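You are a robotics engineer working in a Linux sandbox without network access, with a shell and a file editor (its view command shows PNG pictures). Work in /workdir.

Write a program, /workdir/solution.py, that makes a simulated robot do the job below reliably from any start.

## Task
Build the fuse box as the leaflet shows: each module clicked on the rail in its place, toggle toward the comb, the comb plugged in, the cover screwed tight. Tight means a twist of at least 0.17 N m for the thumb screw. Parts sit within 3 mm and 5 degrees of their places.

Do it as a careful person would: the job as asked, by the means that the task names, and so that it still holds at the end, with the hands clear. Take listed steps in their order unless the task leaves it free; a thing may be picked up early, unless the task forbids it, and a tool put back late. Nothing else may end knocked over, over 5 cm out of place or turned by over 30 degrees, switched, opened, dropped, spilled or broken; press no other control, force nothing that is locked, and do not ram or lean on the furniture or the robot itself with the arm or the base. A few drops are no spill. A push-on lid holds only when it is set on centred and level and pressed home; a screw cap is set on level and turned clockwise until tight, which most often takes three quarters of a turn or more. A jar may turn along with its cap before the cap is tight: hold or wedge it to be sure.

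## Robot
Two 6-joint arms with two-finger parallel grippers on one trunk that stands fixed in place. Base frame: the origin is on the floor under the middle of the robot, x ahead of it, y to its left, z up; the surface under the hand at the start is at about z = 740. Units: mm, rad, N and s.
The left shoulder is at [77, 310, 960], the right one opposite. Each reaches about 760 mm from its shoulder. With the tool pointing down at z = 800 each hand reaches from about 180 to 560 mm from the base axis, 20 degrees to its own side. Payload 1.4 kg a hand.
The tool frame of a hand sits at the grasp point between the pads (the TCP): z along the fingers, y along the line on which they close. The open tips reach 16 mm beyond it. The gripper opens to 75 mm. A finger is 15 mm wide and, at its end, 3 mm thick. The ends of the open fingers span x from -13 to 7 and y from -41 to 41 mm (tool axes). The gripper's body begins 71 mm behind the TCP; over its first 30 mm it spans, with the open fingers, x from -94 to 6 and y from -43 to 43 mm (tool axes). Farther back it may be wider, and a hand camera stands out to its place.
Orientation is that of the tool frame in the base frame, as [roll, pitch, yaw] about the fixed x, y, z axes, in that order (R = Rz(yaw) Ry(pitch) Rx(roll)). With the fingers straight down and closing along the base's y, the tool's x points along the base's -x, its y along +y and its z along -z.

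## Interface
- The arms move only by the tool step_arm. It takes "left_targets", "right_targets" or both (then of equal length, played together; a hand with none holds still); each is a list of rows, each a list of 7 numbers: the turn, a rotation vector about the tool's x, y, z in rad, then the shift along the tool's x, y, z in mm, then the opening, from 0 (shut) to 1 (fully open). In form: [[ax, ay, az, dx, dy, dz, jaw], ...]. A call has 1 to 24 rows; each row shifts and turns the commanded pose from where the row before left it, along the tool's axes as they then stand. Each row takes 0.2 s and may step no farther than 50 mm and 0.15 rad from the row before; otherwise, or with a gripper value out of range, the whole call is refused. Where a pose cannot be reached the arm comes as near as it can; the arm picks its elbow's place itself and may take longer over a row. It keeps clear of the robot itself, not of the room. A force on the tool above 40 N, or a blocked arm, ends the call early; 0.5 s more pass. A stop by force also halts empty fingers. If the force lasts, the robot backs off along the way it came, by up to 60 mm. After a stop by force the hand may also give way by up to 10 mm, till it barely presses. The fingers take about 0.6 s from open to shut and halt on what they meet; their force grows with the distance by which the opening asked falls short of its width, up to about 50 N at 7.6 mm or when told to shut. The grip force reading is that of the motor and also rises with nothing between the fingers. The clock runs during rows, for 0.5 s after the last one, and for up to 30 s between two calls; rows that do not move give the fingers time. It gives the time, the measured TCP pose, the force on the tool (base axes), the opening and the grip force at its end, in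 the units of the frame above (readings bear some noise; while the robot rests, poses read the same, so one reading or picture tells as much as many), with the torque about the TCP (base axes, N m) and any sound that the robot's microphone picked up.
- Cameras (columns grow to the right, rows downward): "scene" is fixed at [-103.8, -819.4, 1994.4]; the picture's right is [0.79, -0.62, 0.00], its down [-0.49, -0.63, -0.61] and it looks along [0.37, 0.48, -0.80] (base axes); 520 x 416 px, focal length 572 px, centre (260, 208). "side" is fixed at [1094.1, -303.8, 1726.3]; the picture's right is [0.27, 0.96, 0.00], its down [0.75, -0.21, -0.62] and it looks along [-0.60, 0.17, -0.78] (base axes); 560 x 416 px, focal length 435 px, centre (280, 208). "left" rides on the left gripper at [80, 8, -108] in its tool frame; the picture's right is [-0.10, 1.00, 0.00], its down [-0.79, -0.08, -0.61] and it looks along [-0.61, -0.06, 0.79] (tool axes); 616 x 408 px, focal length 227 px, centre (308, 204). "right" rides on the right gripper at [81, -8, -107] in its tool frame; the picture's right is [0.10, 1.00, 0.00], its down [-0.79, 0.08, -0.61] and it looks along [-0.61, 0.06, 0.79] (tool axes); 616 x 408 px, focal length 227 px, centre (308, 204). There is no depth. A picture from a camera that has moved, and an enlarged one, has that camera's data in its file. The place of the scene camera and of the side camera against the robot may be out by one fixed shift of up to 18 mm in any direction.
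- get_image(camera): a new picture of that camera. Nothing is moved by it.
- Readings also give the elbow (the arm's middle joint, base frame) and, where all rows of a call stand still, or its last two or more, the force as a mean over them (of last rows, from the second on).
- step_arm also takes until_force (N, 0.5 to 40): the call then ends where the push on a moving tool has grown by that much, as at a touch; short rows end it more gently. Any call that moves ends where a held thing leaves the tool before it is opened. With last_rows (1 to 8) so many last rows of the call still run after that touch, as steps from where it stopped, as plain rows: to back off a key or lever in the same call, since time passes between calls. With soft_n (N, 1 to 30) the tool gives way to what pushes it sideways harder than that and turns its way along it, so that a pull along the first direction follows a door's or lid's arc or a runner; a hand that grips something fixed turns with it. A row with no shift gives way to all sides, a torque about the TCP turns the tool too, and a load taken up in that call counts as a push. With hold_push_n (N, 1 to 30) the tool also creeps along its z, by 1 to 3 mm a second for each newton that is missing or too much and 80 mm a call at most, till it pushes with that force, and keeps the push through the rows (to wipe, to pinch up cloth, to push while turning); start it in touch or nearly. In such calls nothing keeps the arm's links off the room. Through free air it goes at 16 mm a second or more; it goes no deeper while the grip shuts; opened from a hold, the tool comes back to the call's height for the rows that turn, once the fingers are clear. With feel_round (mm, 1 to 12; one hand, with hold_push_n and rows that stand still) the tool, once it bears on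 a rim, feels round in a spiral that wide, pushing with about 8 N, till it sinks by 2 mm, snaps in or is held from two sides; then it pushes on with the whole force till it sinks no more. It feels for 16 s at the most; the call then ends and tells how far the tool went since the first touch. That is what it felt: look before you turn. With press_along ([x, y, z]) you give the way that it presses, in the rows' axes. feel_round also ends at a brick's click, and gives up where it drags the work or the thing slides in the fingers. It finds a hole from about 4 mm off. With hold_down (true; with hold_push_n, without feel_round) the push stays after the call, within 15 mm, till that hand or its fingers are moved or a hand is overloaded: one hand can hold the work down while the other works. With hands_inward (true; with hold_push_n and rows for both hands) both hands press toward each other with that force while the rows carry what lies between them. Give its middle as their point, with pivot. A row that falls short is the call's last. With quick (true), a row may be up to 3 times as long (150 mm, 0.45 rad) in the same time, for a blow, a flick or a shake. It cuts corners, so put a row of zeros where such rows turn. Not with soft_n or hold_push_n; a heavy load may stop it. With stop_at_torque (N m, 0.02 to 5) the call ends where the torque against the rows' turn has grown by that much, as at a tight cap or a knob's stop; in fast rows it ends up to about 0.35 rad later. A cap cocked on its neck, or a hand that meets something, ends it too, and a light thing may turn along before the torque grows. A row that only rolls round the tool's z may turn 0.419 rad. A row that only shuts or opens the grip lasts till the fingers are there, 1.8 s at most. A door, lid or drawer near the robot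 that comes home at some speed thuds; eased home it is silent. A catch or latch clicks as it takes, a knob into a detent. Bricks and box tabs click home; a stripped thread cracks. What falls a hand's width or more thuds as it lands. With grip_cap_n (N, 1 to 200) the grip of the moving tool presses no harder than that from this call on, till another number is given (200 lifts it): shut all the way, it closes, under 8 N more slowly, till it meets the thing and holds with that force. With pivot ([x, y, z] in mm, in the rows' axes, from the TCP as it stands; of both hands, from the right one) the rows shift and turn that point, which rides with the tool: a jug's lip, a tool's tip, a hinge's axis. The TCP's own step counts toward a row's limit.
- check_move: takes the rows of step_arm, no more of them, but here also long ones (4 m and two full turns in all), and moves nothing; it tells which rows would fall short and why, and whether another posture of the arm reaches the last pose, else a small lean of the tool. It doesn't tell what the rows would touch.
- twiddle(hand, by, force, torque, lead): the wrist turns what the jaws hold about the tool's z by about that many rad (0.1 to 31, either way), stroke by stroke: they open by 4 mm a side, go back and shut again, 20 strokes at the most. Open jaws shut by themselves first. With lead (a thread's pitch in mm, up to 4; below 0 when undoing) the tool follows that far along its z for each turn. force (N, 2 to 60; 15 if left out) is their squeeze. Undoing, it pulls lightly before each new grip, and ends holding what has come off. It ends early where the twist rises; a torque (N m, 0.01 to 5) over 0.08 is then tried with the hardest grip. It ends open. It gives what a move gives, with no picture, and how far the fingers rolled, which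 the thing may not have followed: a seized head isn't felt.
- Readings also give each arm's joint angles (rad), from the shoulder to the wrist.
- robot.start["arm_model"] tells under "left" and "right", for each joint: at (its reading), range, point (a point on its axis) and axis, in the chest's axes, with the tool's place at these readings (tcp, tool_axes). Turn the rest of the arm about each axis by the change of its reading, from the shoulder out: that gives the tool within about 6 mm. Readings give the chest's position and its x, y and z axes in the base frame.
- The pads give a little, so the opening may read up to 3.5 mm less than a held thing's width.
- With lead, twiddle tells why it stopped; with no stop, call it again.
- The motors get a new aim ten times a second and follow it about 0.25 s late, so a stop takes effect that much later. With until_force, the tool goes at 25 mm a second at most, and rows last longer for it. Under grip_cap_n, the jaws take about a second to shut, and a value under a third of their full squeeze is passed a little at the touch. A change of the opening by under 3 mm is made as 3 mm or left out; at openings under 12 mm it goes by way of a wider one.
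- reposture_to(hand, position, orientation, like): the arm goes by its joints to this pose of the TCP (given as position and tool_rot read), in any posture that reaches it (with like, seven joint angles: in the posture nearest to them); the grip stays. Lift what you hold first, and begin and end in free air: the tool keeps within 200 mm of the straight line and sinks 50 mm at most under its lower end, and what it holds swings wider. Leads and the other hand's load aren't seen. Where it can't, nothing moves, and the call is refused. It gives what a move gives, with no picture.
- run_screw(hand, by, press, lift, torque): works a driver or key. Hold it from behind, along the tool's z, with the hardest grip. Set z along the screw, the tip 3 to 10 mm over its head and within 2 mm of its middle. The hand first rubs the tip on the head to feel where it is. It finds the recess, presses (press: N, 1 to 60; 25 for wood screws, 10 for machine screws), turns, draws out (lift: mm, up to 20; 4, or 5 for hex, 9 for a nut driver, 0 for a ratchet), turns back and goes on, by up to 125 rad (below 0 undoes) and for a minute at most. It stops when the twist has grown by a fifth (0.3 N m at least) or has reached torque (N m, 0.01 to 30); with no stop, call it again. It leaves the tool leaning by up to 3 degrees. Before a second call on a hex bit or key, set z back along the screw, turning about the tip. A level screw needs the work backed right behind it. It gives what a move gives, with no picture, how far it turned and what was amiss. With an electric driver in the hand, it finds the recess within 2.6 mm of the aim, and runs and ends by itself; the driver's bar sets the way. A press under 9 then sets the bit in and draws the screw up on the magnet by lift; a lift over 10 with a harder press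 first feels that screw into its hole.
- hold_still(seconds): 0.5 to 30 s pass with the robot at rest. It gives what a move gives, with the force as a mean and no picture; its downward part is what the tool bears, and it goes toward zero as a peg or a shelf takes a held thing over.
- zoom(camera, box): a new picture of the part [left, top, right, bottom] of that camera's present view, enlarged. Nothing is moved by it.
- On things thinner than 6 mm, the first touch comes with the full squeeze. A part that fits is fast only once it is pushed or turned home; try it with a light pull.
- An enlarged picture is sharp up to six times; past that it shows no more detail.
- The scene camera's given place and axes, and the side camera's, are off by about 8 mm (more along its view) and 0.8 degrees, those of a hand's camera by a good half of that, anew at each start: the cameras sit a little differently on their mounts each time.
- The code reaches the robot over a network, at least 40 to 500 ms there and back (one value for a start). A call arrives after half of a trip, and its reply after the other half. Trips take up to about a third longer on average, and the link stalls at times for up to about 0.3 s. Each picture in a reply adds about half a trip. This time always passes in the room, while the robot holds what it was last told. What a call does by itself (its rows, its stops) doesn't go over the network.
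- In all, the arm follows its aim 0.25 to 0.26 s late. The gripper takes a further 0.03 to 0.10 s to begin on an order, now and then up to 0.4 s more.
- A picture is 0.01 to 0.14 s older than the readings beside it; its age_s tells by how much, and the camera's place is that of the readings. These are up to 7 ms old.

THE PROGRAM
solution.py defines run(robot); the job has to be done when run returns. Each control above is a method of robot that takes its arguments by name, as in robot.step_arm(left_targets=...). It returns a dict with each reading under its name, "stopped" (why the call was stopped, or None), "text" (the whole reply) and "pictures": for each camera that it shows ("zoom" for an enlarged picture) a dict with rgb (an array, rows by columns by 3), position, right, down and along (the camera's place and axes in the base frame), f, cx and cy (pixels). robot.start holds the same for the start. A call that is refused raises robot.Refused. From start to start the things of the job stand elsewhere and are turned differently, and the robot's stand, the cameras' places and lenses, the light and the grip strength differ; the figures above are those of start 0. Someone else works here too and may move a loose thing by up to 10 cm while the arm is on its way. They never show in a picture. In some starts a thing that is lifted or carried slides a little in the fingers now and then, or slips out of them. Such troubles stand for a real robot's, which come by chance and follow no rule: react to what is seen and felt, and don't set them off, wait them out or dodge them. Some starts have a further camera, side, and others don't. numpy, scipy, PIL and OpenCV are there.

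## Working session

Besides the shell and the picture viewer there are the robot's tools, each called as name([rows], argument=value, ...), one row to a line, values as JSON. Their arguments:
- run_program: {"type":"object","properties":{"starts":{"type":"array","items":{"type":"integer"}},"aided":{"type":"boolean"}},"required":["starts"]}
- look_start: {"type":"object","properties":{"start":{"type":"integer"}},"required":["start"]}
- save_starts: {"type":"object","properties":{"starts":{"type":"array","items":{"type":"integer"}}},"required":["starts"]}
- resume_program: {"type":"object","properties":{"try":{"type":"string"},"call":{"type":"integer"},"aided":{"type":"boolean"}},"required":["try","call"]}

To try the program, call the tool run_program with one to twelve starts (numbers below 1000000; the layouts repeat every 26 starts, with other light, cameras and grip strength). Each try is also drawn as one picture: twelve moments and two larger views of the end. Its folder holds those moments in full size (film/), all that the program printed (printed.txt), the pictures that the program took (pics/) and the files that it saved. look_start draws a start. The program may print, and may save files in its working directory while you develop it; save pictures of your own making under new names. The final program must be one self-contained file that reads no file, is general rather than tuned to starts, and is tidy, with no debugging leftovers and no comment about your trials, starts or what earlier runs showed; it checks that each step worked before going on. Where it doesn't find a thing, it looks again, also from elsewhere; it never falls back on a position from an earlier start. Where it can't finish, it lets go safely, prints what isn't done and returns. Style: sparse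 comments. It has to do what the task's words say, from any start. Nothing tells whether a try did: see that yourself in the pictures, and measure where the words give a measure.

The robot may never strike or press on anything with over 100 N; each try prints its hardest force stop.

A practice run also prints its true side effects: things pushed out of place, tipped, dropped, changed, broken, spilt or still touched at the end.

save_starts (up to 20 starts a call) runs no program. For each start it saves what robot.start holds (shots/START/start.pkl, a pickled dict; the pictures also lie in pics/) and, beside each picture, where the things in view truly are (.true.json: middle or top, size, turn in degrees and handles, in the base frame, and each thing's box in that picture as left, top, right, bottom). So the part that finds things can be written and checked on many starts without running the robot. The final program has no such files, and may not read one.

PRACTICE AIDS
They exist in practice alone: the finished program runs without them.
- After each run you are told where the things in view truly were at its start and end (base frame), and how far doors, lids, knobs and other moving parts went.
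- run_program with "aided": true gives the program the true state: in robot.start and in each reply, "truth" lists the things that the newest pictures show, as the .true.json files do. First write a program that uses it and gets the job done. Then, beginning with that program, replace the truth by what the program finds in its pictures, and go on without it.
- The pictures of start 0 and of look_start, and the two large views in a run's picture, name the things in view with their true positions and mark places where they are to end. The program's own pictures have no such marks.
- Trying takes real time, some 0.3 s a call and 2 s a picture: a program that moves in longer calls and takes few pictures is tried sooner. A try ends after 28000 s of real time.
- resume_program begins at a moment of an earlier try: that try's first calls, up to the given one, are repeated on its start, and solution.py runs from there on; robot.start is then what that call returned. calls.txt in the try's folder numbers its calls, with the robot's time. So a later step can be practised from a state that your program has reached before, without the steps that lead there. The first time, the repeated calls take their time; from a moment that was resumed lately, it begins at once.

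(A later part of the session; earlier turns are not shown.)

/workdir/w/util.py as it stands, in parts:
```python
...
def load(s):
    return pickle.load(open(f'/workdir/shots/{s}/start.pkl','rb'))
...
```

run_program(starts=[22,23,24,25,2,3,4,8,9,13,18,26])

```text
start 22: the program ran to its end; ended at 2829 s after 1555 calls; force stops 1, the hardest at 40 N; side effects: none; picture: runs/044_start22/film.png
truly, at the start (base frame, mm): fuse box middle [656.0, -122.0, 785.0], turned -93.0 degrees; neutral bar middle [470.0, 35.0, 754.0], turned -24.0 degrees; earth bar middle [542.0, 115.0, 754.0], turned -111.0 degrees; busbar comb middle [360.0, -316.0, 749.0], turned -96.0 degrees; fuse box cover middle [643.0, -483.0, 788.0], turned 5.0 degrees; earth leakage module middle [706.0, 108.0, 758.0], turned -138.0 degrees; rail breaker middle [467.0, 232.0, 792.0], turned -98.0 degrees; rail breaker middle [488.0, 374.0, 792.0], turned -98.0 degrees; rail breaker middle [589.0, 263.0, 792.0], turned -98.0 degrees; rail breaker middle [583.0, 215.0, 792.0], turned -98.0 degrees; rail breaker middle [481.0, 327.0, 792.0], turned -98.0 degrees; rail breaker middle [474.0, 279.0, 792.0], turned -98.0 degrees; thumb screw middle [480.0, -82.0, 755.0], turned 57.0 degrees; thumb screw middle [386.0, -200.0, 755.0], turned -95.0 degrees; breaker board middle [571.0, 290.0, 749.0], turned -98.0 degrees
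truly, at the end (base frame, mm): fuse box middle [328.0, -4.0, 785.0], turned -94.0 degrees; neutral bar middle [389.0, 38.0, 776.0], turned 86.0 degrees; earth bar middle [382.0, -54.0, 776.0], turned 86.0 degrees; busbar comb middle [280.0, -9.0, 817.0], turned -94.0 degrees; fuse box cover middle [328.0, -4.0, 813.0], turned -94.0 degrees; earth leakage module middle [320.0, 51.0, 803.0], turned -94.0 degrees; rail breaker middle [318.0, 24.0, 803.0], turned -94.0 degrees; rail breaker middle [317.0, 6.0, 803.0], turned -94.0 degrees; rail breaker middle [315.0, -12.0, 803.0], turned -94.0 degrees; rail breaker middle [312.0, -48.0, 803.0], turned -94.0 degrees; rail breaker middle [314.0, -30.0, 803.0], turned -94.0 degrees; rail breaker middle [311.0, -66.0, 803.0], turned -94.0 degrees; thumb screw middle [319.0, -113.0, 833.0], turned 107.0 degrees; thumb screw middle [336.0, 106.0, 833.0], turned 115.0 degrees
seated|13|[452]STOP left stopped in row 3 (left hand): the force on the tool passed i

start 23: the program ran to its end; ended at 432 s after 242 calls; force stops 0; side effects: none; picture: runs/044_start23/film.png
truly, at the start (base frame, mm): fuse box middle [598.0, 48.0, 785.0], turned -96.0 degrees; neutral bar middle [655.0, 573.0, 746.0], turned -158.0 degrees; earth bar middle [481.0, 294.0, 754.0], turned -36.0 degrees; busbar comb middle [425.0, -104.0, 756.0], turned -82.0 degrees; fuse box cover middle [492.0, -415.0, 785.0], turned 155.0 degrees; earth leakage module middle [470.0, 601.0, 758.0], turned 167.0 degrees; rail breaker middle [425.0, 358.0, 792.0], turned -90.0 degrees; rail breaker middle [425.0, 502.0, 792.0], turned -90.0 degrees; rail breaker middle [542.0, 406.0, 792.0], turned -90.0 degrees; rail breaker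 middle [542.0, 358.0, 792.0], turned -90.0 degrees; rail breaker middle [425.0, 454.0, 792.0], turned -90.0 degrees; rail breaker middle [425.0, 406.0, 792.0], turned -90.0 degrees; thumb screw middle [312.0, -162.0, 755.0], turned 141.0 degrees; thumb screw middle [509.0, -161.0, 767.0], turned 98.0 degrees; breaker board middle [520.0, 430.0, 749.0], turned -90.0 degrees; cover board middle [535.0, -302.0, 754.0], turned -94.0 degrees
truly, at the end (base frame, mm): fuse box middle [345.0, 36.0, 785.0], turned -89.0 degrees; neutral bar middle [645.0, 573.0, 746.0], turned -145.0 degrees; earth bar middle [481.0, 294.0, 754.0], turned -36.0 degrees; busbar comb middle [306.0, -259.0, 749.0], turned 81.0 degrees; fuse box cover middle [492.0, -415.0, 785.0], turned 155.0 degrees; earth leakage module middle [470.0, 601.0, 758.0], turned 167.0 degrees; rail breaker middle [425.0, 358.0, 792.0], turned -90.0 degrees; rail breaker middle [425.0, 502.0, 792.0], turned -90.0 degrees; rail breaker middle [542.0, 406.0, 792.0], turned -90.0 degrees; rail breaker middle [542.0, 358.0, 792.0], turned -90.0 degrees; rail breaker middle [425.0, 454.0, 792.0], turned -90.0 degrees; rail breaker middle [425.0, 406.0, 792.0], turned -90.0 degrees; thumb screw middle [312.0, -162.0, 755.0], turned 141.0 degrees; thumb screw middle [509.0, -161.0, 767.0], turned 98.0 degrees; breaker board middle [520.0, 430.0, 749.0], turned -90.0 degrees; cover board middle [535.0, -302.0, 754.0], turned -94.0 degrees
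seated|0|[186] found no way to handle the blue bar.|[196] found no way to handle the blue bar.|[206] found no way to handle the blue bar.|[216] found no way to handle the blue bar.|[226] found no way to handle the blue bar.|[236] found no way to handle the blue bar.

start 24: the program ran to its end; ended at 1979 s after 1236 calls; force stops 0; side effects: none; picture: runs/044_start24/film.png
truly, at the start (base frame, mm): fuse box middle [615.0, 17.0, 785.0], turned -90.0 degrees; neutral bar middle [514.0, 559.0, 761.0], turned -58.0 degrees; earth bar middle [583.0, 244.0, 754.0], turned 159.0 degrees; busbar comb middle [423.0, 118.0, 749.0], turned -140.0 degrees; fuse box cover middle [551.0, -358.0, 788.0], turned -86.0 degrees; earth leakage module middle [353.0, 223.0, 758.0], turned -97.0 degrees; rail breaker middle [403.0, 369.0, 792.0], turned -93.0 degrees; rail breaker middle [412.0, 513.0, 792.0], turned -93.0 degrees; rail breaker middle [523.0, 410.0, 792.0], turned -93.0 degrees; rail breaker middle [520.0, 362.0, 792.0], turned -93.0 degrees; rail breaker middle [409.0, 465.0, 792.0], turned -93.0 degrees; rail breaker middle [406.0, 417.0, 792.0], turned -93.0 degrees; thumb screw middle [395.0, -236.0, 767.0], turned 89.0 degrees; thumb screw middle [341.0, -276.0, 755.0], turned 114.0 degrees; cover board middle [540.0, -303.0, 754.0], turned -87.0 degrees; breaker board middle [503.0, 435.0, 749.0], turned -93.0 degrees
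truly, at the end (base frame, mm): fuse box middle [345.0, 25.0, 785.0], turned -88.0 degrees; neutral bar middle [401.0, 73.0, 776.0], turned -88.0 degrees; earth bar middle [405.0, -19.0, 776.0], turned 92.0 degrees; busbar comb middle [298.0, 14.0, 817.0], turned -88.0 degrees; fuse box cover middle [345.0, 25.0, 813.0], turned -88.0 degrees; earth leakage module middle [331.0, 78.0, 803.0], turned -88.0 degrees; rail breaker middle [332.0, 51.0, 803.0], turned -88.0 degrees; rail breaker middle [333.0, 33.0, 803.0], turned -88.0 degrees; rail breaker middle [333.0, 15.0, 803.0], turned -88.0 degrees; rail breaker middle [334.0, -21.0, 803.0], turned -88.0 degrees; rail breaker middle [334.0, -3.0, 803.0], turned -88.0 degrees; rail breaker middle [335.0, -38.0, 803.0], turned -88.0 degrees; thumb screw middle [341.0, 135.0, 833.0], turned 55.0 degrees; thumb screw middle [349.0, -85.0, 833.0], turned -51.0 degrees; breaker board middle [503.0, 435.0, 749.0], turned -93.0 degrees; cover board middle [541.0, -303.0, 754.0], turned -87.0 degrees
seated|13

start 25: the program ran to its end; ended at 5092 s after 2708 calls; force stops 0; side effects: fb screw1 is still touched; picture: runs/044_start25/film.png
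truly, at the start (base frame, mm): fuse box middle [670.0, -70.0, 785.0], turned -90.0 degrees; neutral bar middle [476.0, 135.0, 754.0], turned 166.0 degrees; earth bar middle [676.0, 168.0, 754.0], turned -99.0 degrees; busbar comb middle [476.0, -182.0, 749.0], turned -163.0 degrees; fuse box cover middle [630.0, -458.0, 788.0], turned -176.0 degrees; earth leakage module middle [359.0, 239.0, 758.0], turned 71.0 degrees; rail breaker middle [482.0, 274.0, 792.0], turned -90.0 degrees; rail breaker middle [482.0, 418.0, 792.0], turned -90.0 degrees; rail breaker middle [599.0, 323.0, 792.0], turned -90.0 degrees; rail breaker middle [599.0, 275.0, 792.0], turned -90.0 degrees; rail breaker middle [482.0, 370.0, 792.0], turned -90.0 degrees; rail breaker middle [482.0, 322.0, 792.0], turned -90.0 degrees; thumb screw middle [474.0, -59.0, 755.0], turned 133.0 degrees; thumb screw middle [502.0, -302.0, 764.0], turned 155.0 degrees; cover board middle [596.0, -411.0, 754.0], turned -87.0 degrees; breaker board middle [577.0, 347.0, 749.0], turned -90.0 degrees
truly, at the end (base frame, mm): fuse box middle [343.0, -46.0, 785.0], turned -91.0 degrees; neutral bar middle [402.0, -1.0, 776.0], turned 89.0 degrees; earth bar middle [400.0, -93.0, 776.0], turned 89.0 degrees; busbar comb middle [295.0, -53.0, 817.0], turned -91.0 degrees; fuse box cover middle [343.0, -45.0, 813.0], turned -91.0 degrees; earth leakage module middle [332.0, 8.0, 803.0], turned -91.0 degrees; rail breaker middle [331.0, -19.0, 803.0], turned -91.0 degrees; rail breaker middle [331.0, -36.0, 803.0], turned -91.0 degrees; rail breaker middle [330.0, -54.0, 803.0], turned -91.0 degrees; rail breaker middle [329.0, -90.0, 803.0], turned -92.0 degrees; rail breaker middle [330.0, -72.0, 803.0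], turned -92.0 degrees; rail breaker middle [329.0, -108.0, 803.0], turned -91.0 degrees; thumb screw middle [345.0, 64.0, 833.0], turned -101.0 degrees; thumb screw middle [282.0, -453.0, 811.0], turned 41.0 degrees; cover board middle [596.0, -411.0, 754.0], turned -87.0 degrees
seated|12|[741] the blue breaker slipped in the fingers.|[1244]STOP right stopped in row 6 (right hand): the held thing left the tool|[1245] the comb slipped in the fingers.|[1993] could not get a good grip on the thumb screw.|[2339] could not get a good grip on the thumb screw.|File "/workdir/w/exp/harness.py", line 16, in call if time.time()-T0>LIMIT[0]: raise Wall('wall limit') harness.Wall: wall limit

start 2: the program ran to its end; ended at 2474 s after 1322 calls; force stops 0; side effects: none; picture: runs/044_start2/film.png
truly, at the start (base frame, mm): fuse box middle [620.0, -70.0, 785.0], turned -90.0 degrees; neutral bar middle [689.0, 144.0, 754.0], turned 166.0 degrees; earth bar middle [539.0, 178.0, 754.0], turned 91.0 degrees; busbar comb middle [417.0, -130.0, 749.0], turned -18.0 degrees; fuse box cover middle [514.0, -485.0, 788.0], turned -82.0 degrees; earth leakage module middle [635.0, 288.0, 770.0], turned -58.0 degrees; rail breaker middle [416.0, 265.0, 792.0], turned -85.0 degrees; rail breaker middle [403.0, 409.0, 792.0], turned -85.0 degrees; rail breaker middle [528.0, 323.0, 792.0], turned -85.0 degrees; rail breaker middle [532.0, 275.0, 792.0], turned -85.0 degrees; rail breaker middle [407.0, 361.0, 792.0], turned -85.0 degrees; rail breaker middle [411.0, 313.0, 792.0], turned -85.0 degrees; thumb screw middle [468.0, -260.0, 767.0], turned 63.0 degrees; thumb screw middle [565.0, -274.0, 767.0], turned 148.0 degrees; cover board middle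 [543.0, -384.0, 754.0], turned -88.0 degrees; breaker board middle [504.0, 345.0, 749.0], turned -85.0 degrees
truly, at the end (base frame, mm): fuse box middle [357.0, -1.0, 785.0], turned -91.0 degrees; neutral bar middle [416.0, 44.0, 776.0], turned 89.0 degrees; earth bar middle [415.0, -47.0, 776.0], turned 90.0 degrees; busbar comb middle [309.0, -10.0, 817.0], turned -91.0 degrees; fuse box cover middle [357.0, -1.0, 813.0], turned -91.0 degrees; earth leakage module middle [345.0, 53.0, 803.0], turned -91.0 degrees; rail breaker middle [345.0, 26.0, 803.0], turned -91.0 degrees; rail breaker middle [345.0, -10.0, 803.0], turned -91.0 degrees; rail breaker middle [345.0, 8.0, 803.0], turned -91.0 degrees; rail breaker middle [344.0, -46.0, 803.0], turned -91.0 degrees; rail breaker middle [345.0, -28.0, 803.0], turned -91.0 degrees; rail breaker middle [344.0, -64.0, 803.0], turned -90.0 degrees; thumb screw middle [358.0, 109.0, 833.0], turned 49.0 degrees; thumb screw middle [356.0, -111.0, 833.0], turned 143.0 degrees; breaker board middle [504.0, 345.0, 749.0], turned -85.0 degrees; cover board middle [543.0, -384.0, 754.0], turned -88.0 degrees
seated|13

start 3: the program ran to its end; ended at 2393 s after 1358 calls; force stops 0; side effects: none; picture: runs/044_start3/film.png
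truly, at the start (base frame, mm): fuse box middle [608.0, -64.0, 785.0], turned -88.0 degrees; neutral bar middle [326.0, 227.0, 754.0], turned 124.0 degrees; earth bar middle [627.0, 299.0, 766.0], turned 125.0 degrees; busbar comb middle [363.0, -96.0, 749.0], turned 104.0 degrees; fuse box cover middle [528.0, -491.0, 787.0], turned -10.0 degrees; earth leakage module middle [737.0, 347.0, 758.0], turned 11.0 degrees; rail breaker middle [420.0, 261.0, 792.0], turned -89.0 degrees; rail breaker middle [417.0, 405.0, 792.0], turned -89.0 degrees; rail breaker middle [536.0, 310.0, 792.0], turned -89.0 degrees; rail breaker middle [537.0, 262.0, 792.0], turned -89.0 degrees; rail breaker middle [418.0, 357.0, 792.0], turned -89.0 degrees; rail breaker middle [419.0, 309.0, 792.0], turned -89.0 degrees; thumb screw middle [384.0, -212.0, 755.0], turned -28.0 degrees; thumb screw middle [463.0, -227.0, 755.0], turned -55.0 degrees; breaker board middle [513.0, 334.0, 749.0], turned -89.0 degrees; cover board middle [515.0, -413.0, 754.0], turned -99.0 degrees
truly, at the end (base frame, mm): fuse box middle [347.0, 17.0, 785.0], turned -90.0 degrees; neutral bar middle [405.0, 63.0, 776.0], turned 90.0 degrees; earth bar middle [405.0, -29.0, 776.0], turned 90.0 degrees; busbar comb middle [299.0, 7.0, 817.0], turned -90.0 degrees; fuse box cover middle [346.0, 16.0, 813.0], turned -90.0 degrees; earth leakage module middle [335.0, 70.0, 803.0], turned -90.0 degrees; rail breaker middle [335.0, 44.0, 803.0], turned -90.0 degrees; rail breaker middle [335.0, 26.0, 803.0], turned -90.0 degrees; rail breaker middle [335.0, 8.0, 803.0], turned -90.0 degrees; rail breaker middle [335.0, -10.0, 803.0], turned -90.0 degrees; rail breaker middle [335.0, -28.0, 803.0], turned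 -90.0 degrees; rail breaker middle [335.0, -46.0, 803.0], turned -90.0 degrees; thumb screw middle [347.0, 127.0, 833.0], turned -39.0 degrees; thumb screw middle [347.0, -93.0, 833.0], turned -81.0 degrees; cover board middle [515.0, -413.0, 754.0], turned -99.0 degrees; breaker board middle [513.0, 334.0, 749.0], turned -89.0 degrees
seated|13|[703]STOP left stopped in row 5 (left hand): the held thing left the tool; |[704] the red breaker slipped in the fingers.|[1328]STOP right stopped in row 8 (right hand): the held thing left the tool

start 4: the program ran to its end; ended at 3479 s after 1854 calls; force stops 0; side effects: none; picture: runs/044_start4/film.png
truly, at the start (base frame, mm): fuse box middle [670.0, -120.0, 785.0], turned -90.0 degrees; neutral bar middle [742.0, 405.0, 754.0], turned -76.0 degrees; earth bar middle [615.0, 123.0, 754.0], turned -57.0 degrees; busbar comb middle [462.0, -179.0, 749.0], turned 84.0 degrees; fuse box cover middle [560.0, -567.0, 788.0], turned -176.0 degrees; earth leakage module middle [497.0, 48.0, 758.0], turned -128.0 degrees; rail breaker middle [459.0, 220.0, 792.0], turned -89.0 degrees; rail breaker middle [458.0, 364.0, 792.0], turned -89.0 degrees; rail breaker middle [576.0, 269.0, 792.0], turned -89.0 degrees; rail breaker middle [576.0, 221.0, 792.0], turned -89.0 degrees; rail breaker middle [458.0, 316.0, 792.0], turned -89.0 degrees; rail breaker middle [459.0, 268.0, 792.0], turned -89.0 degrees; thumb screw middle [387.0, -103.0, 755.0], turned 95.0 degrees; thumb screw middle [387.0, -213.0, 755.0], turned 146.0 degrees; cover board middle [548.0, -464.0, 754.0], turned -79.0 degrees; breaker board middle [554.0, 293.0, 749.0], turned -89.0 degrees
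truly, at the end (base frame, mm): fuse box middle [350.0, 5.0, 785.0], turned -94.0 degrees; neutral bar middle [410.0, 48.0, 776.0], turned 87.0 degrees; earth bar middle [405.0, -44.0, 776.0], turned 87.0 degrees; busbar comb middle [302.0, 0.0, 817.0], turned -94.0 degrees; fuse box cover middle [350.0, 6.0, 813.0], turned -94.0 degrees; earth leakage module middle [341.0, 60.0, 803.0], turned -94.0 degrees; rail breaker middle [339.0, 33.0, 803.0], turned -94.0 degrees; rail breaker middle [338.0, 15.0, 803.0], turned -94.0 degrees; rail breaker middle [337.0, -3.0, 803.0], turned -94.0 degrees; rail breaker middle [336.0, -21.0, 803.0], turned -94.0 degrees; rail breaker middle [335.0, -39.0, 803.0], turned -94.0 degrees; rail breaker middle [334.0, -57.0, 803.0], turned -94.0 degrees; thumb screw middle [357.0, 115.0, 833.0], turned -24.0 degrees; thumb screw middle [343.0, -104.0, 833.0], turned 18.0 degrees; cover board middle [548.0, -464.0, 754.0], turned -79.0 degrees; breaker board middle [554.0, 293.0, 749.0], turned -90.0 degrees
seated|13|[746] something was in the way.|[951] something was in the way.|[1241] something was in the way.|[1352] found no way to handle the thumb screw.|[1404] something was in the way.|[1481] something was in the way.

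start 8: the program ran to its end; ended at 2890 s after 1454 calls; force stops 0; side effects: none; picture: runs/044_start8/film.png
truly, at the start (base frame, mm): fuse box middle [670.0, -20.0, 785.0], turned -90.0 degrees; neutral bar middle [426.0, 189.0, 754.0], turned -177.0 degrees; earth bar middle [487.0, 533.0, 754.0], turned 130.0 degrees; busbar comb middle [411.0, -102.0, 749.0], turned -26.0 degrees; fuse box cover middle [584.0, -405.0, 788.0], turned -7.0 degrees; earth leakage module middle [587.0, 196.0, 758.0], turned -132.0 degrees; rail breaker middle [455.0, 324.0, 792.0], turned -90.0 degrees; rail breaker middle [456.0, 468.0, 792.0], turned -90.0 degrees; rail breaker middle [572.0, 371.0, 792.0], turned -90.0 degrees; rail breaker middle [572.0, 323.0, 792.0], turned -90.0 degrees; rail breaker middle [455.0, 420.0, 792.0], turned -90.0 degrees; rail breaker middle [455.0, 372.0, 792.0], turned -90.0 degrees; thumb screw middle [488.0, 27.0, 755.0], turned 144.0 degrees; thumb screw middle [715.0, -300.0, 767.0], turned 91.0 degrees; breaker board middle [550.0, 396.0, 749.0], turned -90.0 degrees; cover board middle [590.0, -361.0, 754.0], turned -97.0 degrees
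truly, at the end (base frame, mm): fuse box middle [350.0, 1.0, 785.0], turned -91.0 degrees; neutral bar middle [409.0, 47.0, 776.0], turned 89.0 degrees; busbar comb middle [302.0, -8.0, 817.0], turned -91.0 degrees; fuse box cover middle [350.0, 1.0, 813.0], turned -91.0 degrees; earth leakage module middle [338.0, 56.0, 803.0], turned -91.0 degrees; rail breaker middle [338.0, 28.0, 803.0], turned -91.0 degrees; rail breaker middle [338.0, 10.0, 803.0], turned -91.0 degrees; rail breaker middle [337.0, -8.0, 803.0], turned -91.0 degrees; rail breaker middle [337.0, -26.0, 803.0], turned -91.0 degrees; rail breaker middle [337.0, -44.0, 803.0], turned -91.0 degrees; rail breaker middle [337.0, -62.0, 803.0], turned -91.0 degrees; thumb screw middle [351.0, 111.0, 833.0], turned 91.0 degrees; thumb screw middle [348.0, -109.0, 833.0], turned 113.0 degrees; breaker board middle [550.0, 396.0, 749.0], turned -90.0 degrees
seated|13|[327]STOP left stopped in row 4 (left hand): the held thing left the tool; |[328] the earth leakage module slipped in the fingers.|[368]STOP left stopped in row 6 (left hand): the held thing left the tool; |[369] the earth leakage module slipped in the fingers.

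start 9: the program ran to its end; ended at 2296 s after 1497 calls; force stops 0; side effects: none; picture: runs/044_start9/film.png
truly, at the start (base frame, mm): fuse box middle [608.0, -125.0, 785.0], turned -88.0 degrees; neutral bar middle [708.0, 225.0, 754.0], turned -96.0 degrees; earth bar middle [688.0, 392.0, 746.0], turned 138.0 degrees; busbar comb middle [354.0, -176.0, 749.0], turned -155.0 degrees; fuse box cover middle [584.0, -554.0, 788.0], turned -44.0 degrees; earth leakage module middle [636.0, 85.0, 758.0], turned -103.0 degrees; rail breaker middle [430.0, 200.0, 792.0], turned -87.0 degrees; rail breaker middle [421.0, 344.0, 792.0], turned -87.0 degrees; rail breaker middle [544.0, 255.0, 792.0], turned -87.0 degrees; rail breaker middle [547.0, 207.0, 792.0], turned -87.0 degrees; rail breaker middle [424.0, 296.0, 792.0], turned -87.0 degrees; rail breaker middle [427.0, 248.0, 792.0], turned -87.0 degrees; thumb screw middle [440.0, -134.0, 755.0], turned -119.0 degrees; thumb screw middle [703.0, -388.0, 767.0], turned -144.0 degrees; breaker board middle [520.0, 278.0, 749.0], turned -87.0 degrees
truly, at the end (base frame, mm): fuse box middle [330.0, -13.0, 785.0], turned -90.0 degrees; neutral bar middle [388.0, 34.0, 776.0], turned 90.0 degrees; earth bar middle [388.0, -59.0, 776.0], turned -90.0 degrees; busbar comb middle [282.0, -22.0, 817.0], turned -90.0 degrees; fuse box cover middle [330.0, -13.0, 813.0], turned -90.0 degrees; earth leakage module middle [318.0, 41.0, 803.0], turned -90.0 degrees; rail breaker middle [318.0, 14.0, 803.0], turned -90.0 degrees; rail breaker middle [318.0, -22.0, 803.0], turned -90.0 degrees; rail breaker middle [318.0, -4.0, 803.0], turned -90.0 degrees; rail breaker middle [318.0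, -40.0, 803.0], turned -90.0 degrees; rail breaker middle [318.0, -58.0, 803.0], turned -90.0 degrees; rail breaker middle [318.0, -76.0, 803.0], turned -90.0 degrees; thumb screw middle [331.0, -123.0, 833.0], turned 142.0 degrees; thumb screw middle [330.0, 97.0, 833.0], turned 7.0 degrees; cover board middle [540.0, -466.0, 754.0], turned -102.0 degrees
seated|13

start 13: the program ran to its end; ended at 2590 s after 1356 calls; force stops 0; side effects: none; picture: runs/044_start13/film.png
truly, at the start (base frame, mm): fuse box middle [595.0, -119.0, 785.0], turned -95.0 degrees; neutral bar middle [464.0, 429.0, 754.0], turned -134.0 degrees; earth bar middle [532.0, 151.0, 754.0], turned 26.0 degrees; busbar comb middle [358.0, -260.0, 749.0], turned -46.0 degrees; fuse box cover middle [618.0, -564.0, 785.0], turned 93.0 degrees; earth leakage module middle [689.0, 367.0, 766.0], turned 0.0 degrees; rail breaker middle [425.0, 208.0, 792.0], turned -90.0 degrees; rail breaker middle [425.0, 352.0, 792.0], turned -90.0 degrees; rail breaker middle [542.0, 256.0, 792.0], turned -90.0 degrees; rail breaker middle [542.0, 208.0, 792.0], turned -90.0 degrees; rail breaker middle [425.0, 304.0, 792.0], turned -90.0 degrees; rail breaker middle [425.0, 256.0, 792.0], turned -90.0 degrees; thumb screw middle [746.0, -350.0, 755.0], turned -153.0 degrees; thumb screw middle [425.0, -507.0, 767.0], turned -111.0 degrees; breaker board middle [520.0, 280.0, 749.0], turned -90.0 degrees; cover board middle [533.0, -471.0, 754.0], turned -82.0 degrees
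truly, at the end (base frame, mm): fuse box middle [337.0, 2.0, 785.0], turned -89.0 degrees; neutral bar middle [394.0, 49.0, 776.0], turned 91.0 degrees; earth bar middle [396.0, -43.0, 776.0], turned -89.0 degrees; busbar comb middle [289.0, -7.0, 817.0], turned -89.0 degrees; fuse box cover middle [336.0, 2.0, 813.0], turned -89.0 degrees; earth leakage module middle [324.0, 56.0, 803.0], turned -89.0 degrees; rail breaker middle [324.0, 29.0, 803.0], turned -89.0 degrees; rail breaker middle [325.0, 11.0, 803.0], turned -89.0 degrees; rail breaker middle [325.0, -7.0, 803.0], turned -89.0 degrees; rail breaker middle [326.0, -43.0, 803.0], turned -89.0 degrees; rail breaker middle [325.0, -25.0, 803.0], turned -89.0 degrees; rail breaker middle [326.0, -61.0, 803.0], turned -89.0 degrees; thumb screw middle [335.0, 112.0, 833.0], turned 52.0 degrees; thumb screw middle [339.0, -108.0, 833.0], turned 115.0 degrees; cover board middle [533.0, -471.0, 754.0], turned -82.0 degrees
seated|13|[959] the fingers missed the thumb screw.

start 18: the program ran to its end; ended at 3094 s after 1731 calls; force stops 0; side effects: none; picture: runs/044_start18/film.png
truly, at the start (base frame, mm): fuse box middle [595.0, -44.0, 785.0], turned -80.0 degrees; neutral bar middle [726.0, 313.0, 754.0], turned -38.0 degrees; earth bar middle [668.0, 484.0, 754.0], turned 115.0 degrees; busbar comb middle [297.0, -250.0, 749.0], turned -34.0 degrees; fuse box cover middle [506.0, -466.0, 788.0], turned -127.0 degrees; earth leakage module middle [523.0, 499.0, 764.0], turned 91.0 degrees; rail breaker middle [432.0, 281.0, 792.0], turned -89.0 degrees; rail breaker middle [429.0, 425.0, 792.0], turned -89.0 degrees; rail breaker middle [548.0, 332.0, 792.0], turned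 -89.0 degrees; rail breaker middle [549.0, 284.0, 792.0], turned -89.0 degrees; rail breaker middle [430.0, 377.0, 792.0], turned -89.0 degrees; rail breaker middle [431.0, 329.0, 792.0], turned -89.0 degrees; thumb screw middle [645.0, -266.0, 767.0], turned 127.0 degrees; thumb screw middle [415.0, -171.0, 755.0], turned -125.0 degrees; cover board middle [533.0, -392.0, 754.0], turned -95.0 degrees; breaker board middle [525.0, 355.0, 749.0], turned -89.0 degrees
truly, at the end (base frame, mm): fuse box middle [356.0, 5.0, 785.0], turned -90.0 degrees; neutral bar middle [414.0, 50.0, 776.0], turned -91.0 degrees; earth bar middle [414.0, -42.0, 776.0], turned -90.0 degrees; busbar comb middle [308.0, -4.0, 817.0], turned -90.0 degrees; fuse box cover middle [356.0, 5.0, 813.0], turned -90.0 degrees; earth leakage module middle [344.0, 58.0, 803.0], turned -91.0 degrees; rail breaker middle [344.0, 32.0, 803.0], turned -91.0 degrees; rail breaker middle [344.0, -4.0, 803.0], turned -91.0 degrees; rail breaker middle [344.0, 14.0, 803.0], turned -91.0 degrees; rail breaker middle [344.0, -40.0, 803.0], turned -91.0 degrees; rail breaker middle [344.0, -22.0, 803.0], turned -91.0 degrees; rail breaker middle [344.0, -58.0, 803.0], turned -90.0 degrees; thumb screw middle [357.0, 115.0, 833.0], turned 166.0 degrees; thumb screw middle [355.0, -105.0, 833.0], turned 84.0 degrees; breaker board middle [525.0, 355.0, 749.0], turned -89.0 degrees; cover board middle [533.0, -392.0, 754.0], turned -95.0 degrees
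seated|13|[314] the green bar does not sit in its place.|[749] something was in the way.|[966] the fingers missed the comb.|[994] the fingers missed the comb.

start 26: the program ran to its end; ended at 2901 s after 1665 calls; force stops 0; side effects: none; picture: runs/044_start26/film.png
truly, at the start (base frame, mm): fuse box middle [613.0, -129.0, 785.0], turned -88.0 degrees; neutral bar middle [628.0, 413.0, 754.0], turned -138.0 degrees; earth bar middle [695.0, 91.0, 754.0], turned -92.0 degrees; busbar comb middle [425.0, -260.0, 756.0], turned -73.0 degrees; fuse box cover middle [596.0, -546.0, 785.0], turned -93.0 degrees; earth leakage module middle [581.0, 152.0, 766.0], turned -97.0 degrees; rail breaker middle [405.0, 229.0, 792.0], turned -97.0 degrees; rail breaker middle [422.0, 372.0, 792.0], turned -97.0 degrees; rail breaker middle [527.0, 263.0, 792.0], turned -97.0 degrees; rail breaker middle [521.0, 215.0, 792.0], turned -97.0 degrees; rail breaker middle [417.0, 324.0, 792.0], turned -97.0 degrees; rail breaker middle [411.0, 277.0, 792.0], turned -97.0 degrees; thumb screw middle [383.0, -149.0, 755.0], turned -94.0 degrees; thumb screw middle [314.0, -272.0, 755.0], turned 6.0 degrees; breaker board middle [508.0, 289.0, 749.0], turned -97.0 degrees
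truly, at the end (base frame, mm): fuse box middle [351.0, 10.0, 785.0], turned -89.0 degrees; earth bar middle [410.0, -36.0, 776.0], turned -89.0 degrees; busbar comb middle [303.0, 1.0, 817.0], turned -89.0 degrees; fuse box cover middle [352.0, 9.0, 813.0], turned -89.0 degrees; earth leakage module middle [339.0, 64.0, 803.0], turned -89.0 degrees; rail breaker middle [339.0, 36.0, 803.0], turned -89.0 degrees; rail breaker middle [339.0, 18.0, 803.0], turned -89.0 degrees; rail breaker middle [339.0, 0.0, 803.0], turned -89.0 degrees; rail breaker middle [340.0, -36.0, 803.0], turned -89.0 degrees; rail breaker middle [340.0, -18.0, 803.0], turned -89.0 degrees; rail breaker middle [340.0, -54.0, 803.0], turned -89.0 degrees; thumb screw middle [353.0, -100.0, 833.0], turned -66.0 degrees; thumb screw middle [350.0, 120.0, 833.0], turned 68.0 degrees; cover board middle [516.0, -450.0, 754.0], turned -93.0 degrees; breaker board middle [508.0, 289.0, 749.0], turned -97.0 degrees
seated|13|[358] found no free way.|[1463] could not get a good grip on the thumb screw.
```

```bash
cd /workdir/runs; python3 - <<'EOF'
import json,glob
for f in sorted(glob.glob('/workdir/shots/0/pics/*scene*.true.json')):
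    d=json.load(open(f))
    for t in (d if isinstance(d,list) else d.get('things',d)): print(str(t)[:140])
EOF
grep -v "box \(left\|right\)" 044_start23/log.txt | sed -n '/detect blue bar/,$p' | cut -c1-170 | head -60
```

```text
{'name': 'fuse box', 'centre': [613.0, -129.0, 785.0], 'size': [300.0, 210.0, 89.0], 'yaw': -88.0, 'tilt': 0, 'foot_top_z': [740.0, 829.0], 
{'name': 'neutral bar', 'centre': [628.0, 413.0, 754.0], 'size': [70.0, 12.0, 28.0], 'yaw': -138.0, 'tilt': 0, 'foot_top_z': [740.0, 768.0],
{'name': 'earth bar', 'centre': [695.0, 91.0, 754.0], 'size': [70.0, 12.0, 28.0], 'yaw': -92.0, 'tilt': 0, 'foot_top_z': [740.0, 768.0]}
{'name': 'busbar comb', 'centre': [425.0, -260.0, 756.0], 'size': [122.0, 18.0, 24.0], 'yaw': -73.0, 'tilt': 88, 'foot_top_z': [740.0, 772.0
{'name': 'fuse box cover', 'centre': [596.0, -546.0, 785.0], 'size': [268.0, 178.0, 72.0], 'yaw': -93.0, 'tilt': 4, 'foot_top_z': [740.0, 83
{'name': 'earth leakage module', 'centre': [581.0, 152.0, 766.0], 'size': [36.0, 82.0, 80.0], 'yaw': -97.0, 'tilt': 81, 'foot_top_z': [740.0
{'name': 'rail breaker', 'centre': [405.0, 229.0, 792.0], 'size': [18.0, 82.0, 80.0], 'yaw': -97.0, 'tilt': 0, 'foot_top_z': [752.0, 831.0],
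{'name': 'rail breaker', 'centre': [422.0, 372.0, 792.0], 'size': [18.0, 82.0, 80.0], 'yaw': -97.0, 'tilt': 0, 'foot_top_z': [752.0, 831.0],
{'name': 'rail breaker', 'centre': [527.0, 263.0, 792.0], 'size': [18.0, 82.0, 80.0], 'yaw': -97.0, 'tilt': 0, 'foot_top_z': [752.0, 831.0],
{'name': 'rail breaker', 'centre': [521.0, 215.0, 792.0], 'size': [18.0, 82.0, 80.0], 'yaw': -97.0, 'tilt': 0, 'foot_top_z': [752.0, 831.0],
{'name': 'rail breaker', 'centre': [417.0, 324.0, 792.0], 'size': [18.0, 82.0, 80.0], 'yaw': -97.0, 'tilt': 0, 'foot_top_z': [752.0, 831.0],
{'name': 'rail breaker', 'centre': [411.0, 277.0, 792.0], 'size': [18.0, 82.0, 80.0], 'yaw': -97.0, 'tilt': 0, 'foot_top_z': [752.0, 831.0],
{'name': 'thumb screw', 'centre': [383.0, -149.0, 755.0], 'size': [25.0, 25.0, 30.0], 'yaw': -94.0, 'tilt': 0, 'foot_top_z': [740.0, 770.0],
{'name': 'thumb screw', 'centre': [314.0, -272.0, 755.0], 'size': [25.0, 25.0, 30.0], 'yaw': 6.0, 'tilt': 0, 'foot_top_z': [740.0, 770.0], '
{'name': 'cover board', 'centre': [516.0, -450.0, 754.0], 'size': [280.0, 290.0, 28.0], 'yaw': -93.0, 'tilt': 0, 'foot_top_z': [740.0, 768.0
{'name': 'breaker board', 'centre': [508.0, 289.0, 749.0], 'size': [210.0, 290.0, 18.0], 'yaw': -97.0, 'tilt': 0, 'foot_top_z': [740.0, 758.
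[86] detect blue bar 0.41 (array([669. , 560.5, 744.8]), array([-0.,  1.,  0.]))
[86] detect green bar 0.41 (array([488.3, 284.8, 750.7]), array([ 0. , -0.1,  1. ]))
[86] detect earth leakage module 0.49 (array([483. , 592.6, 758.6]), array([1., 0., 0.]))
[86] detect comb 0.44 (array([ 420.2, -117. ,  753.7]), array([0.1, 1. , 0. ]))
[86] detect thumb screw 0.46 (array([ 305.3, -172.6,  755.1]), array([-0., -0.,  1.]))
[86] detect thumb screw 0.52 (array([ 504.7, -174.8,  766.5]), array([-0.,  0.,  1.]))
[86] == STATE survey t 98.0 cpu 29.34 wall 254.02
[86] box at [598.1  34.2] -97.25 station [335.  20.]
[86] chain comb ['right 11.8 stand']
[92] around cover board 0.52 162 0.2 [-0.4 -2.8 -1. ]
[92] track comb 0.41 [-0.9  2.7 -0.4] z 741.0
[94] track comb 0.43 [-0.8  0.2  0. ] z 740.9
[98] at grasp [ 0.7  0.  -0.8 -0.4 -0.3 -0. ]
[99] closed comb 10.9 of 11.8
[102] held comb 0.44 0.58 [ 0.6 -0.2  0.4  0.4  0.1  0.1]
[102] chain comb ['right 11.8 stand']
[106] held comb 0.48 0.52 [0. 0. 0. 0. 0. 0.]
[111] set down comb [ 1.6 -0.4 -1.4 -0.  -0.3 -0.2]
[117] track comb 0.51 [1.  0.1 1.7] z 743.1
[117] box at [598.1  34.2] -97.25 station [335.  20.]
[125] box wall 3.4
[134] box at [342.8  27.1] -89.98 station [335.  20.]
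[134] chain blue bar None
[137] around breaker board 0.47 160 0.15 [ 1.6 -3.1  0.4]
[137] track blue bar 0.53 [ 0.5 -1.2  0.2] z 739.9
[137] chain blue bar ['left 28.0 air', 'right 11.9 fit']
[140] around breaker board 0.45 194 0.31 [-1.9  0.7 -0.8]
[140] track blue bar 0.57 [ 0.5  2.  -2.5] z 737.4
[142] track blue bar 0.6 [ 0.8 -1.4  2.5] z 739.9
[148] at grasp [-0.4  1.  -0.1 -0.2  0.   0.1]
[149] closed blue bar 27.2 of 28.0
[151] STOP left stopped in row 6 (left hand): the held thing left the tool; the commanded pose is now the measured one
[152] TROUBLE Trying again: the blue bar slipped in the fingers.
[152] == STATE trouble t 245.2 cpu 38.86 wall 401.11
[167] detect blue bar 0.34 (array([660.2, 559.7, 744.8]), array([-0.,  1.,  0.]))
[174] detect blue bar 0.43 (array([659.1, 560.7, 745.2]), array([-0.,  1.,  0.]))
[174] chain blue bar None
[176] around breaker board 0.48 168 0.36 [1.9 0.3 0.1]
[176] track blue bar 0.48 [-0.2  0.8 -0.4] z 739.7
[176] chain blue bar None
[176] chain blue bar None
[176] TROUBLE Trying again: found no way to handle the blue bar.
[176] == STATE trouble t 275.5 cpu 45.29 wall 434.31
[183] chain blue bar None
[186] around breaker board 0.47 162 0.18 [ 1.  -2.   0.2]
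[186] track blue bar 0.45 [ 0.8 -2.  -0.2] z 739.8
[186] chain blue bar None
[186] chain blue bar None
[186] TROUBLE Trying again: found no way to handle the blue bar.
[186] == STATE trouble t 299.4 cpu 50.17 wall 456.75
[193] chain blue bar None
[196] around breaker board 0.47 161 0.4 [-0.1 -0.7 -0.1]
[196] track blue bar 0.49 [ 0.1 -0.6 -0.6] z 739.4
[196] chain blue bar None
[196] chain blue bar None
[196] TROUBLE Trying again: found no way to handle the blue bar.
[196] == STATE trouble t 323.0 cpu 55.21 wall 477.93
[203] chain blue bar None
[206] around breaker board 0.47 162 0.46 [-0.3  0.1 -0.1]
[206] track blue bar 0.49 [ 0.   0.2 -0.9] z 739.1
```

```bash
cd /workdir/runs; sed -n '/STATE cover/,$p' 044_start25/log.txt | grep -v "box \(left\|right\)\|stroke\|aligned\|feed\|around" | cut -c1-170 | head -110
```

```text
[1412] == STATE cover t 2570.7 cpu 173.3 wall 2878.75
[1412] chain thumb screw ['left 24.4 stand', 'left 24.4 fit']
[1418] track thumb screw 0.39 [-3.4 -2.7 -2.2] z 737.9
[1420] track thumb screw 0.33 [ 2.1 -0.9  0.6] z 738.5
[1430] at grasp [-1.7 -0.3 -0.3 -0.4  0.6  0.6]
[1431] closed thumb screw 23.8 of 24.4
[1434] held thumb screw 0.43 0.47 [0. 0. 0. 0. 0. 0.]
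[1434] chain thumb screw ['left 24.4 stand', 'left 24.4 fit']
[1438] held thumb screw 0.47 0.53 [-0.2 -1.2  6.3  0.5  6.7  0.2]
[1446] set down thumb screw [-1.1 -0.   6.3  0.3  0.1 -0.2]
[1452] track thumb screw 0.12 [ 5.  -0.5  5.9] z 739.9
[1459] detect thumb screw 0.19 (array([336.9, 228.5, 751. ]), array([0., 1., 0.]))
[1466] detect thumb screw 0.26 (array([339.6, 225.8, 751.6]), array([-0.,  1., -0.]))
[1474] detect thumb screw 0.31 (array([338.8, 229.9, 751.3]), array([0., 1., 0.]))
[1474] detect thumb screw 0.41 (array([338.8, 229.9, 751.3]), array([0., 1., 0.]))
[1474] chain thumb screw ['left 4.4 air', 'right 24.4 fit']
[1477] track thumb screw 0.38 [-2.3  1.5 -3.2] z 736.7
[1479] track thumb screw 0.29 [-1.1  0.7  1.2] z 737.9
[1488] detect thumb screw 0.23 (array([338.6, 229.4, 752.7]), array([-0.,  1.,  0.]))
[1495] detect thumb screw 0.26 (array([338.6, 229.4, 752.7]), array([-0.,  1.,  0.]))
[1503] detect thumb screw 0.29 (array([339. , 230.4, 751.7]), array([-0.,  1., -0.]))
[1503] detect thumb screw 0.39 (array([339. , 230.4, 751.7]), array([-0.,  1., -0.]))
[1503] chain thumb screw ['left 4.4 air', 'right 24.4 fit']
[1506] track thumb screw 0.34 [-2.   1.4 -3.3] z 736.6
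[1508] track thumb screw 0.3 [-0.1 -0.2  1.3] z 737.9
[1512] at grasp [ 0.2  0.2  0.4  0.1 -0.3  0.1]
[1513] closed thumb screw 3.1 of 4.4
[1516] held thumb screw 0.35 0.38 [0. 0. 0. 0. 0. 0.]
[1516] chain thumb screw ['left 4.4 air', 'right 24.4 fit']
[1518] held thumb screw 0.43 0.57 [-0.1 -0.3  0.8  0.3 -3.   0.3]
[1523] offered 0.45 0.42 0.67 0.5 [-1.5 -5.1 -2.2 -0.5 -1.5  0.6] [ 0.2 -1.6 -0.8 -1.4 -1.8  1.9]
[1526] offered 0.49 0.36 0.73 0.46 [ 0.8  1.7 -0.5 -1.3 -2.5 -1.2] [ 0.1 -0.5 -0.5 -1.7 -2.6  0. ]
[1533] closed thumb screw 23.8 of 24.4
[1539] held thumb screw 0.4 0.65 [ 1.   0.3  2.  -1.4  4.5  0.2]
[1541] chain thumb screw ['right 24.4 fit']
[1545] held thumb screw 0.49 0.61 [ 0.5  0.4 -1.4 -0.3 -0.   0. ]
[1547] held thumb screw 0.59 0.63 [0. 0. 0. 0. 0. 0.]
[1552] held thumb screw 0.58 0.62 [0. 0. 0. 0. 0. 0.]
[1553]   dip [0. 0. 0.] [-0.7  0.2 12.7 -0.7  0.4 -0. ] [-5.2 -6.6  0.2]
[1560]   press 4 [-1.3  0.1  3.6] [ 6.3 10.5 11. ]
[1573] inspect thumb screw 0.61 [-0.2 -0.2  4.9  1.3  1.5 -0. ]
[1685]   firm 36.0 [-0.2 -0.1 -0.1]
[1690] inspect thumb screw 0.6 [-0.2 -0.1  0.4  1.5  1.1  0. ]
[1690] == STATE thumb screw t 3215.3 cpu 214.34 wall 3717.02
[1690] chain thumb screw ['right 24.4 stand', 'right 24.4 fit']
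[1696] track thumb screw 0.57 [-3.2 -0.5 -3. ] z 748.9
[1698] track thumb screw 0.56 [ 0.6 -0.3 -1.8] z 748.8
[1704] at grasp [-0.4  0.6 -0.7 -0.1  0.2 -0.1]
[1705] closed thumb screw 25.2 of 24.4
[1708] held thumb screw 0.14 0.32 [ 2.4 -0.3 -0.2  0.1  1.7  0.1]
[1708] chain thumb screw ['right 24.4 stand', 'right 24.4 fit']
[1712] held thumb screw 0.36 0.4 [0. 0. 0. 0. 0. 0.]
[1717] set down thumb screw [-0.7  1.3  3.   0.7  0.1 -0.1]
[1723] track thumb screw 0.13 [-13.4  -1.3   2.6] z 740.1
[1730] detect thumb screw 0.0 False
[1737] detect thumb screw 0.39 (array([ 329.5, -395.7,  751.8]), array([0., 1., 0.]))
[1737] chain thumb screw ['right 4.4 stand', 'right 24.4 air', 'left 24.4 fit']
[1740] track thumb screw 0.49 [-2.1 -1.9 -0.5] z 739.5
[1742] track thumb screw 0.57 [-0.8  2.  -1. ] z 739.5
[1742] chain thumb screw ['right 24.4 anyhow']
[1745] track thumb screw 0.46 [ 1.7 -1.4 -1. ] z 737.8
[1747] track thumb screw 0.53 [ 0.1  0.5 -0.2] z 737.6
[1752] at grasp [-1.   0.3 -0.  -0.   0.3  0.1]
[1753] closed thumb screw 22.8 of 24.4
[1756] held thumb screw 0.44 0.49 [-4.8  0.9 10.  -0.3  6.6 -1.2]
[1756] chain thumb screw None
[1756] put down thumb screw [ 316.7 -396.6  771.5] 6.92
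[1775] detect thumb screw 0.0 False
[1782] detect thumb screw 0.37 (array([ 327.2, -395.3,  751.4]), array([0., 1., 0.]))
[1790] detect thumb screw 0.37 (array([ 327.2, -395.3,  751.4]), array([0., 1., 0.]))
[1790] detect thumb screw 0.47 (array([ 327.2, -395.3,  751.4]), array([0., 1., 0.]))
[1790] chain thumb screw ['right 4.4 stand', 'right 24.4 air', 'left 24.4 fit']
[1793] track thumb screw 0.5 [-2.1 -1.8 -0.5] z 739.5
[1795] track thumb screw 0.57 [-0.6  1.8 -0.5] z 739.9
[1799] at grasp [-0.9 -0.4  0.2  0.3  0.5 -0.1]
[1800] closed thumb screw 3.1 of 4.4
[1803] held thumb screw 0.17 0.71 [ 2.1  0.1  1.6 -0.2  0.2 -0.1]
[1803] chain thumb screw None
[1803] put down thumb screw [ 335.2 -395.2  761.2] 26.38
[1822] detect thumb screw 0.25 (array([ 317.9, -389.4,  751.1]), array([0., 1., 0.]))
[1829] detect thumb screw 0.35 (array([ 319.3, -388.9,  750.3]), array([ 0.,  1., -0.]))
[1837] detect thumb screw 0.37 (array([ 319.3, -388.9,  750.3]), array([ 0.,  1., -0.]))
[1837] detect thumb screw 0.47 (array([ 319.3, -388.9,  750.3]), array([ 0.,  1., -0.]))
[1837] chain thumb screw ['right 4.4 stand', 'right 24.4 air', 'left 24.4 fit']
[1840] track thumb screw 0.55 [-2.2 -0.9 -1.1] z 739.9
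[1842] track thumb screw 0.54 [-0.   0.9 -0. ] z 739.3
[1847] at grasp [ 0.4  0.  -1.   0.1 -0.1 -0.1]
[1848] closed thumb screw 10.1 of 4.4
[1851] held thumb screw 0.38 0.68 [ 0.2  1.1  1.1  1.2  1.5 -3.5]
[1851] chain thumb screw None
[1851] put down thumb screw [ 328.  -391.4  763.2] 24.09
[1869] detect thumb screw 0.25 (array([ 318.1, -388.6,  751.5]), array([ 0.,  1., -0.]))
[1876] detect thumb screw 0.35 (array([ 320.7, -387.2,  750.6]), array([ 0.,  1., -0.]))
[1884] detect thumb screw 0.36 (array([ 320.7, -387.2,  750.6]), array([ 0.,  1., -0.]))
[1884] detect thumb screw 0.46 (array([ 320.7, -387.2,  750.6]), array([ 0.,  1., -0.]))
[1884] chain thumb screw ['right 4.4 stand', 'right 24.4 air', 'left 24.4 fit']
[1887] track thumb screw 0.51 [-2.6 -1.1 -1.3] z 739.4
[1889] track thumb screw 0.59 [-0.1  0.8  0.1] z 739.5
[1894] at grasp [-0.2  0.6 -0.7 -0.  -0.   0.1]
[1895] closed thumb screw 10.5 of 4.4
[1898] held thumb screw 0.56 0.68 [-0.4  0.5  1.4  0.4  1.8 -1.8]
[1898] chain thumb screw None
[1898] put down thumb screw [ 328.3 -390.3  763.7] 23.7
[1916] detect thumb screw 0.26 (array([ 317.1, -388.2,  748.3]), array([0. , 1. , 0.1]))
[1923] detect thumb screw 0.31 (array([ 318.7, -386.2,  750.2]), array([ 0. ,  1. , -0.1]))
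[1931] detect thumb screw 0.33 (array([ 317.1, -388.2,  748.3]), array([0. , 1. , 0.1]))
[1931] detect thumb screw 0.43 (array([ 317.1, -388.2,  748.3]), array([0. , 1. , 0.1]))
[1931] chain thumb screw ['right 4.4 stand', 'right 24.4 air', 'left 24.4 fit']
[1934] track thumb screw 0.48 [-0.7  2.2  0.3] z 738.9
[1936] track thumb screw 0.61 [-0.3  0.7 -0.3] z 738.7
```

```bash
cd /workdir/runs; for d in 04[234]_start*; do grep -h "chain thumb screw\|set down thumb\|STATE thumb\|TROUBLE.*thumb" $d/log.txt | sed 's/^\[[0-9]*\] //; s/chain thumb screw //; s/== STATE thumb screw.*/DONE/; s/set down thumb screw.*/SET/; s/TROUBLE Trying again: //' | tr -d "'" | uniq | head -14 | tr '\n' ' ' | sed "s/^/$d /; s/left/L/g; s/right/R/g; s/24.4/k/g; s/4.4/s/g" | cut -c1-260; echo; done | grep -v "^$"
```

```text
042_start0 [R k stand] SET [R k fit] DONE [R k fit] DONE 
042_start1 [R k stand] SET [R k stand] SET [R k stand] SET [R k stand, L s air, R k fit] SET [L s air, R k fit] [R k fit] DONE [R k fit] DONE 
042_start13 None [R s air, L k fit] None found no way to go on with the thumb screw. [R k fit] the thumb screw would not get tight. the thumb screw does not stand in its hole. [L k fit] the thumb screw would not get tight. 
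042_start4 [R k stand] SET [R k stand] SET 
042_start5 [R k fit] the fingers lost the thumb screw. DONE [R k fit] DONE 
042_start6 [R k stand] SET [R k fit] [R s air, L k fit] [L k fit] DONE [R k stand, R k stand, R k fit] SET [R k stand, R k fit] [R k fit] DONE 
042_start7 [R k stand] SET [R k fit] DONE [R k fit] DONE 
042_start9 [R k stand] SET 
043_start10 [L k fit] DONE [R k fit] DONE 
043_start11 [R k stand] SET [R k fit] DONE [R k fit] DONE 
043_start12 [R k stand] SET [R k fit] DONE [R k stand, R k fit] SET [R k fit] DONE 
043_start14 [R k stand] SET [R k fit] DONE [R k fit] the fingers missed the thumb screw. [R k fit] [R k stand, R k stand, R k fit] SET [R k stand, R k stand, R k fit] SET [R k stand, R k fit] [R k fit] DONE 
043_start15 [R k fit] DONE [R k fit] DONE 
043_start16 [R k fit] DONE [R k fit] DONE 
043_start17 [R k stand] SET [R k fit] DONE [R k air, L k fit] [L k fit] DONE 
043_start18 [R k stand] SET 
043_start19 [R k fit] DONE [R k fit] DONE 
043_start20 [R k stand] SET [R k fit] DONE [R k fit] the thumb screw would not get tight. DONE 
043_start21 [R k fit] DONE [R k fit] DONE 
044_start13 [R s air, L k fit] the fingers missed the thumb screw. [R s stand, R k air, L k fit] None [R k air, L k fit] [L k fit] DONE [R k fit] DONE 
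044_start18 [R k stand] SET [R k fit] DONE [R k fit] [R k stand, R k fit] SET [R k fit] [R k stand, R k fit] SET [R k fit] DONE 
044_start2 [R k fit] DONE [R k fit] DONE 
044_start22 [R k stand] SET [R k stand] SET [R k stand, R k stand, R k fit] SET [R k stand, R k fit] SET [R k air, L k fit] [L k fit] DONE [R k fit] DONE 
044_start24 [R k fit] DONE [R k fit] DONE 
044_start25 [R k stand] [L k stand] SET [L k stand, L k fit] SET [L s air, R k fit] [R k fit] DONE [R k stand, R k fit] SET [R s stand, R k air, L k fit] [R k anyhow] None [R s stand, R k air, L k fit] 
044_start26 [R k stand] SET [R k stand] SET [R k fit] [R k stand, R k fit] SET [R k fit] DONE [R k stand, R k fit] SET [R k fit] [R k stand, R k fit] SET 
044_start3 [R k fit] DONE [R k fit] DONE 
044_start4 [R k stand] SET [R k fit] None found no way to handle the thumb screw. None [L k stand, L k fit] [R k stand, R k fit] SET [R k stand, R k fit] [R k fit] DONE [R k stand, R k fit] SET 
044_start8 [L k stand] SET [L k fit] DONE [R k fit] DONE 
044_start9 [R k stand] SET [R k fit] DONE [R k fit] DONE 
```

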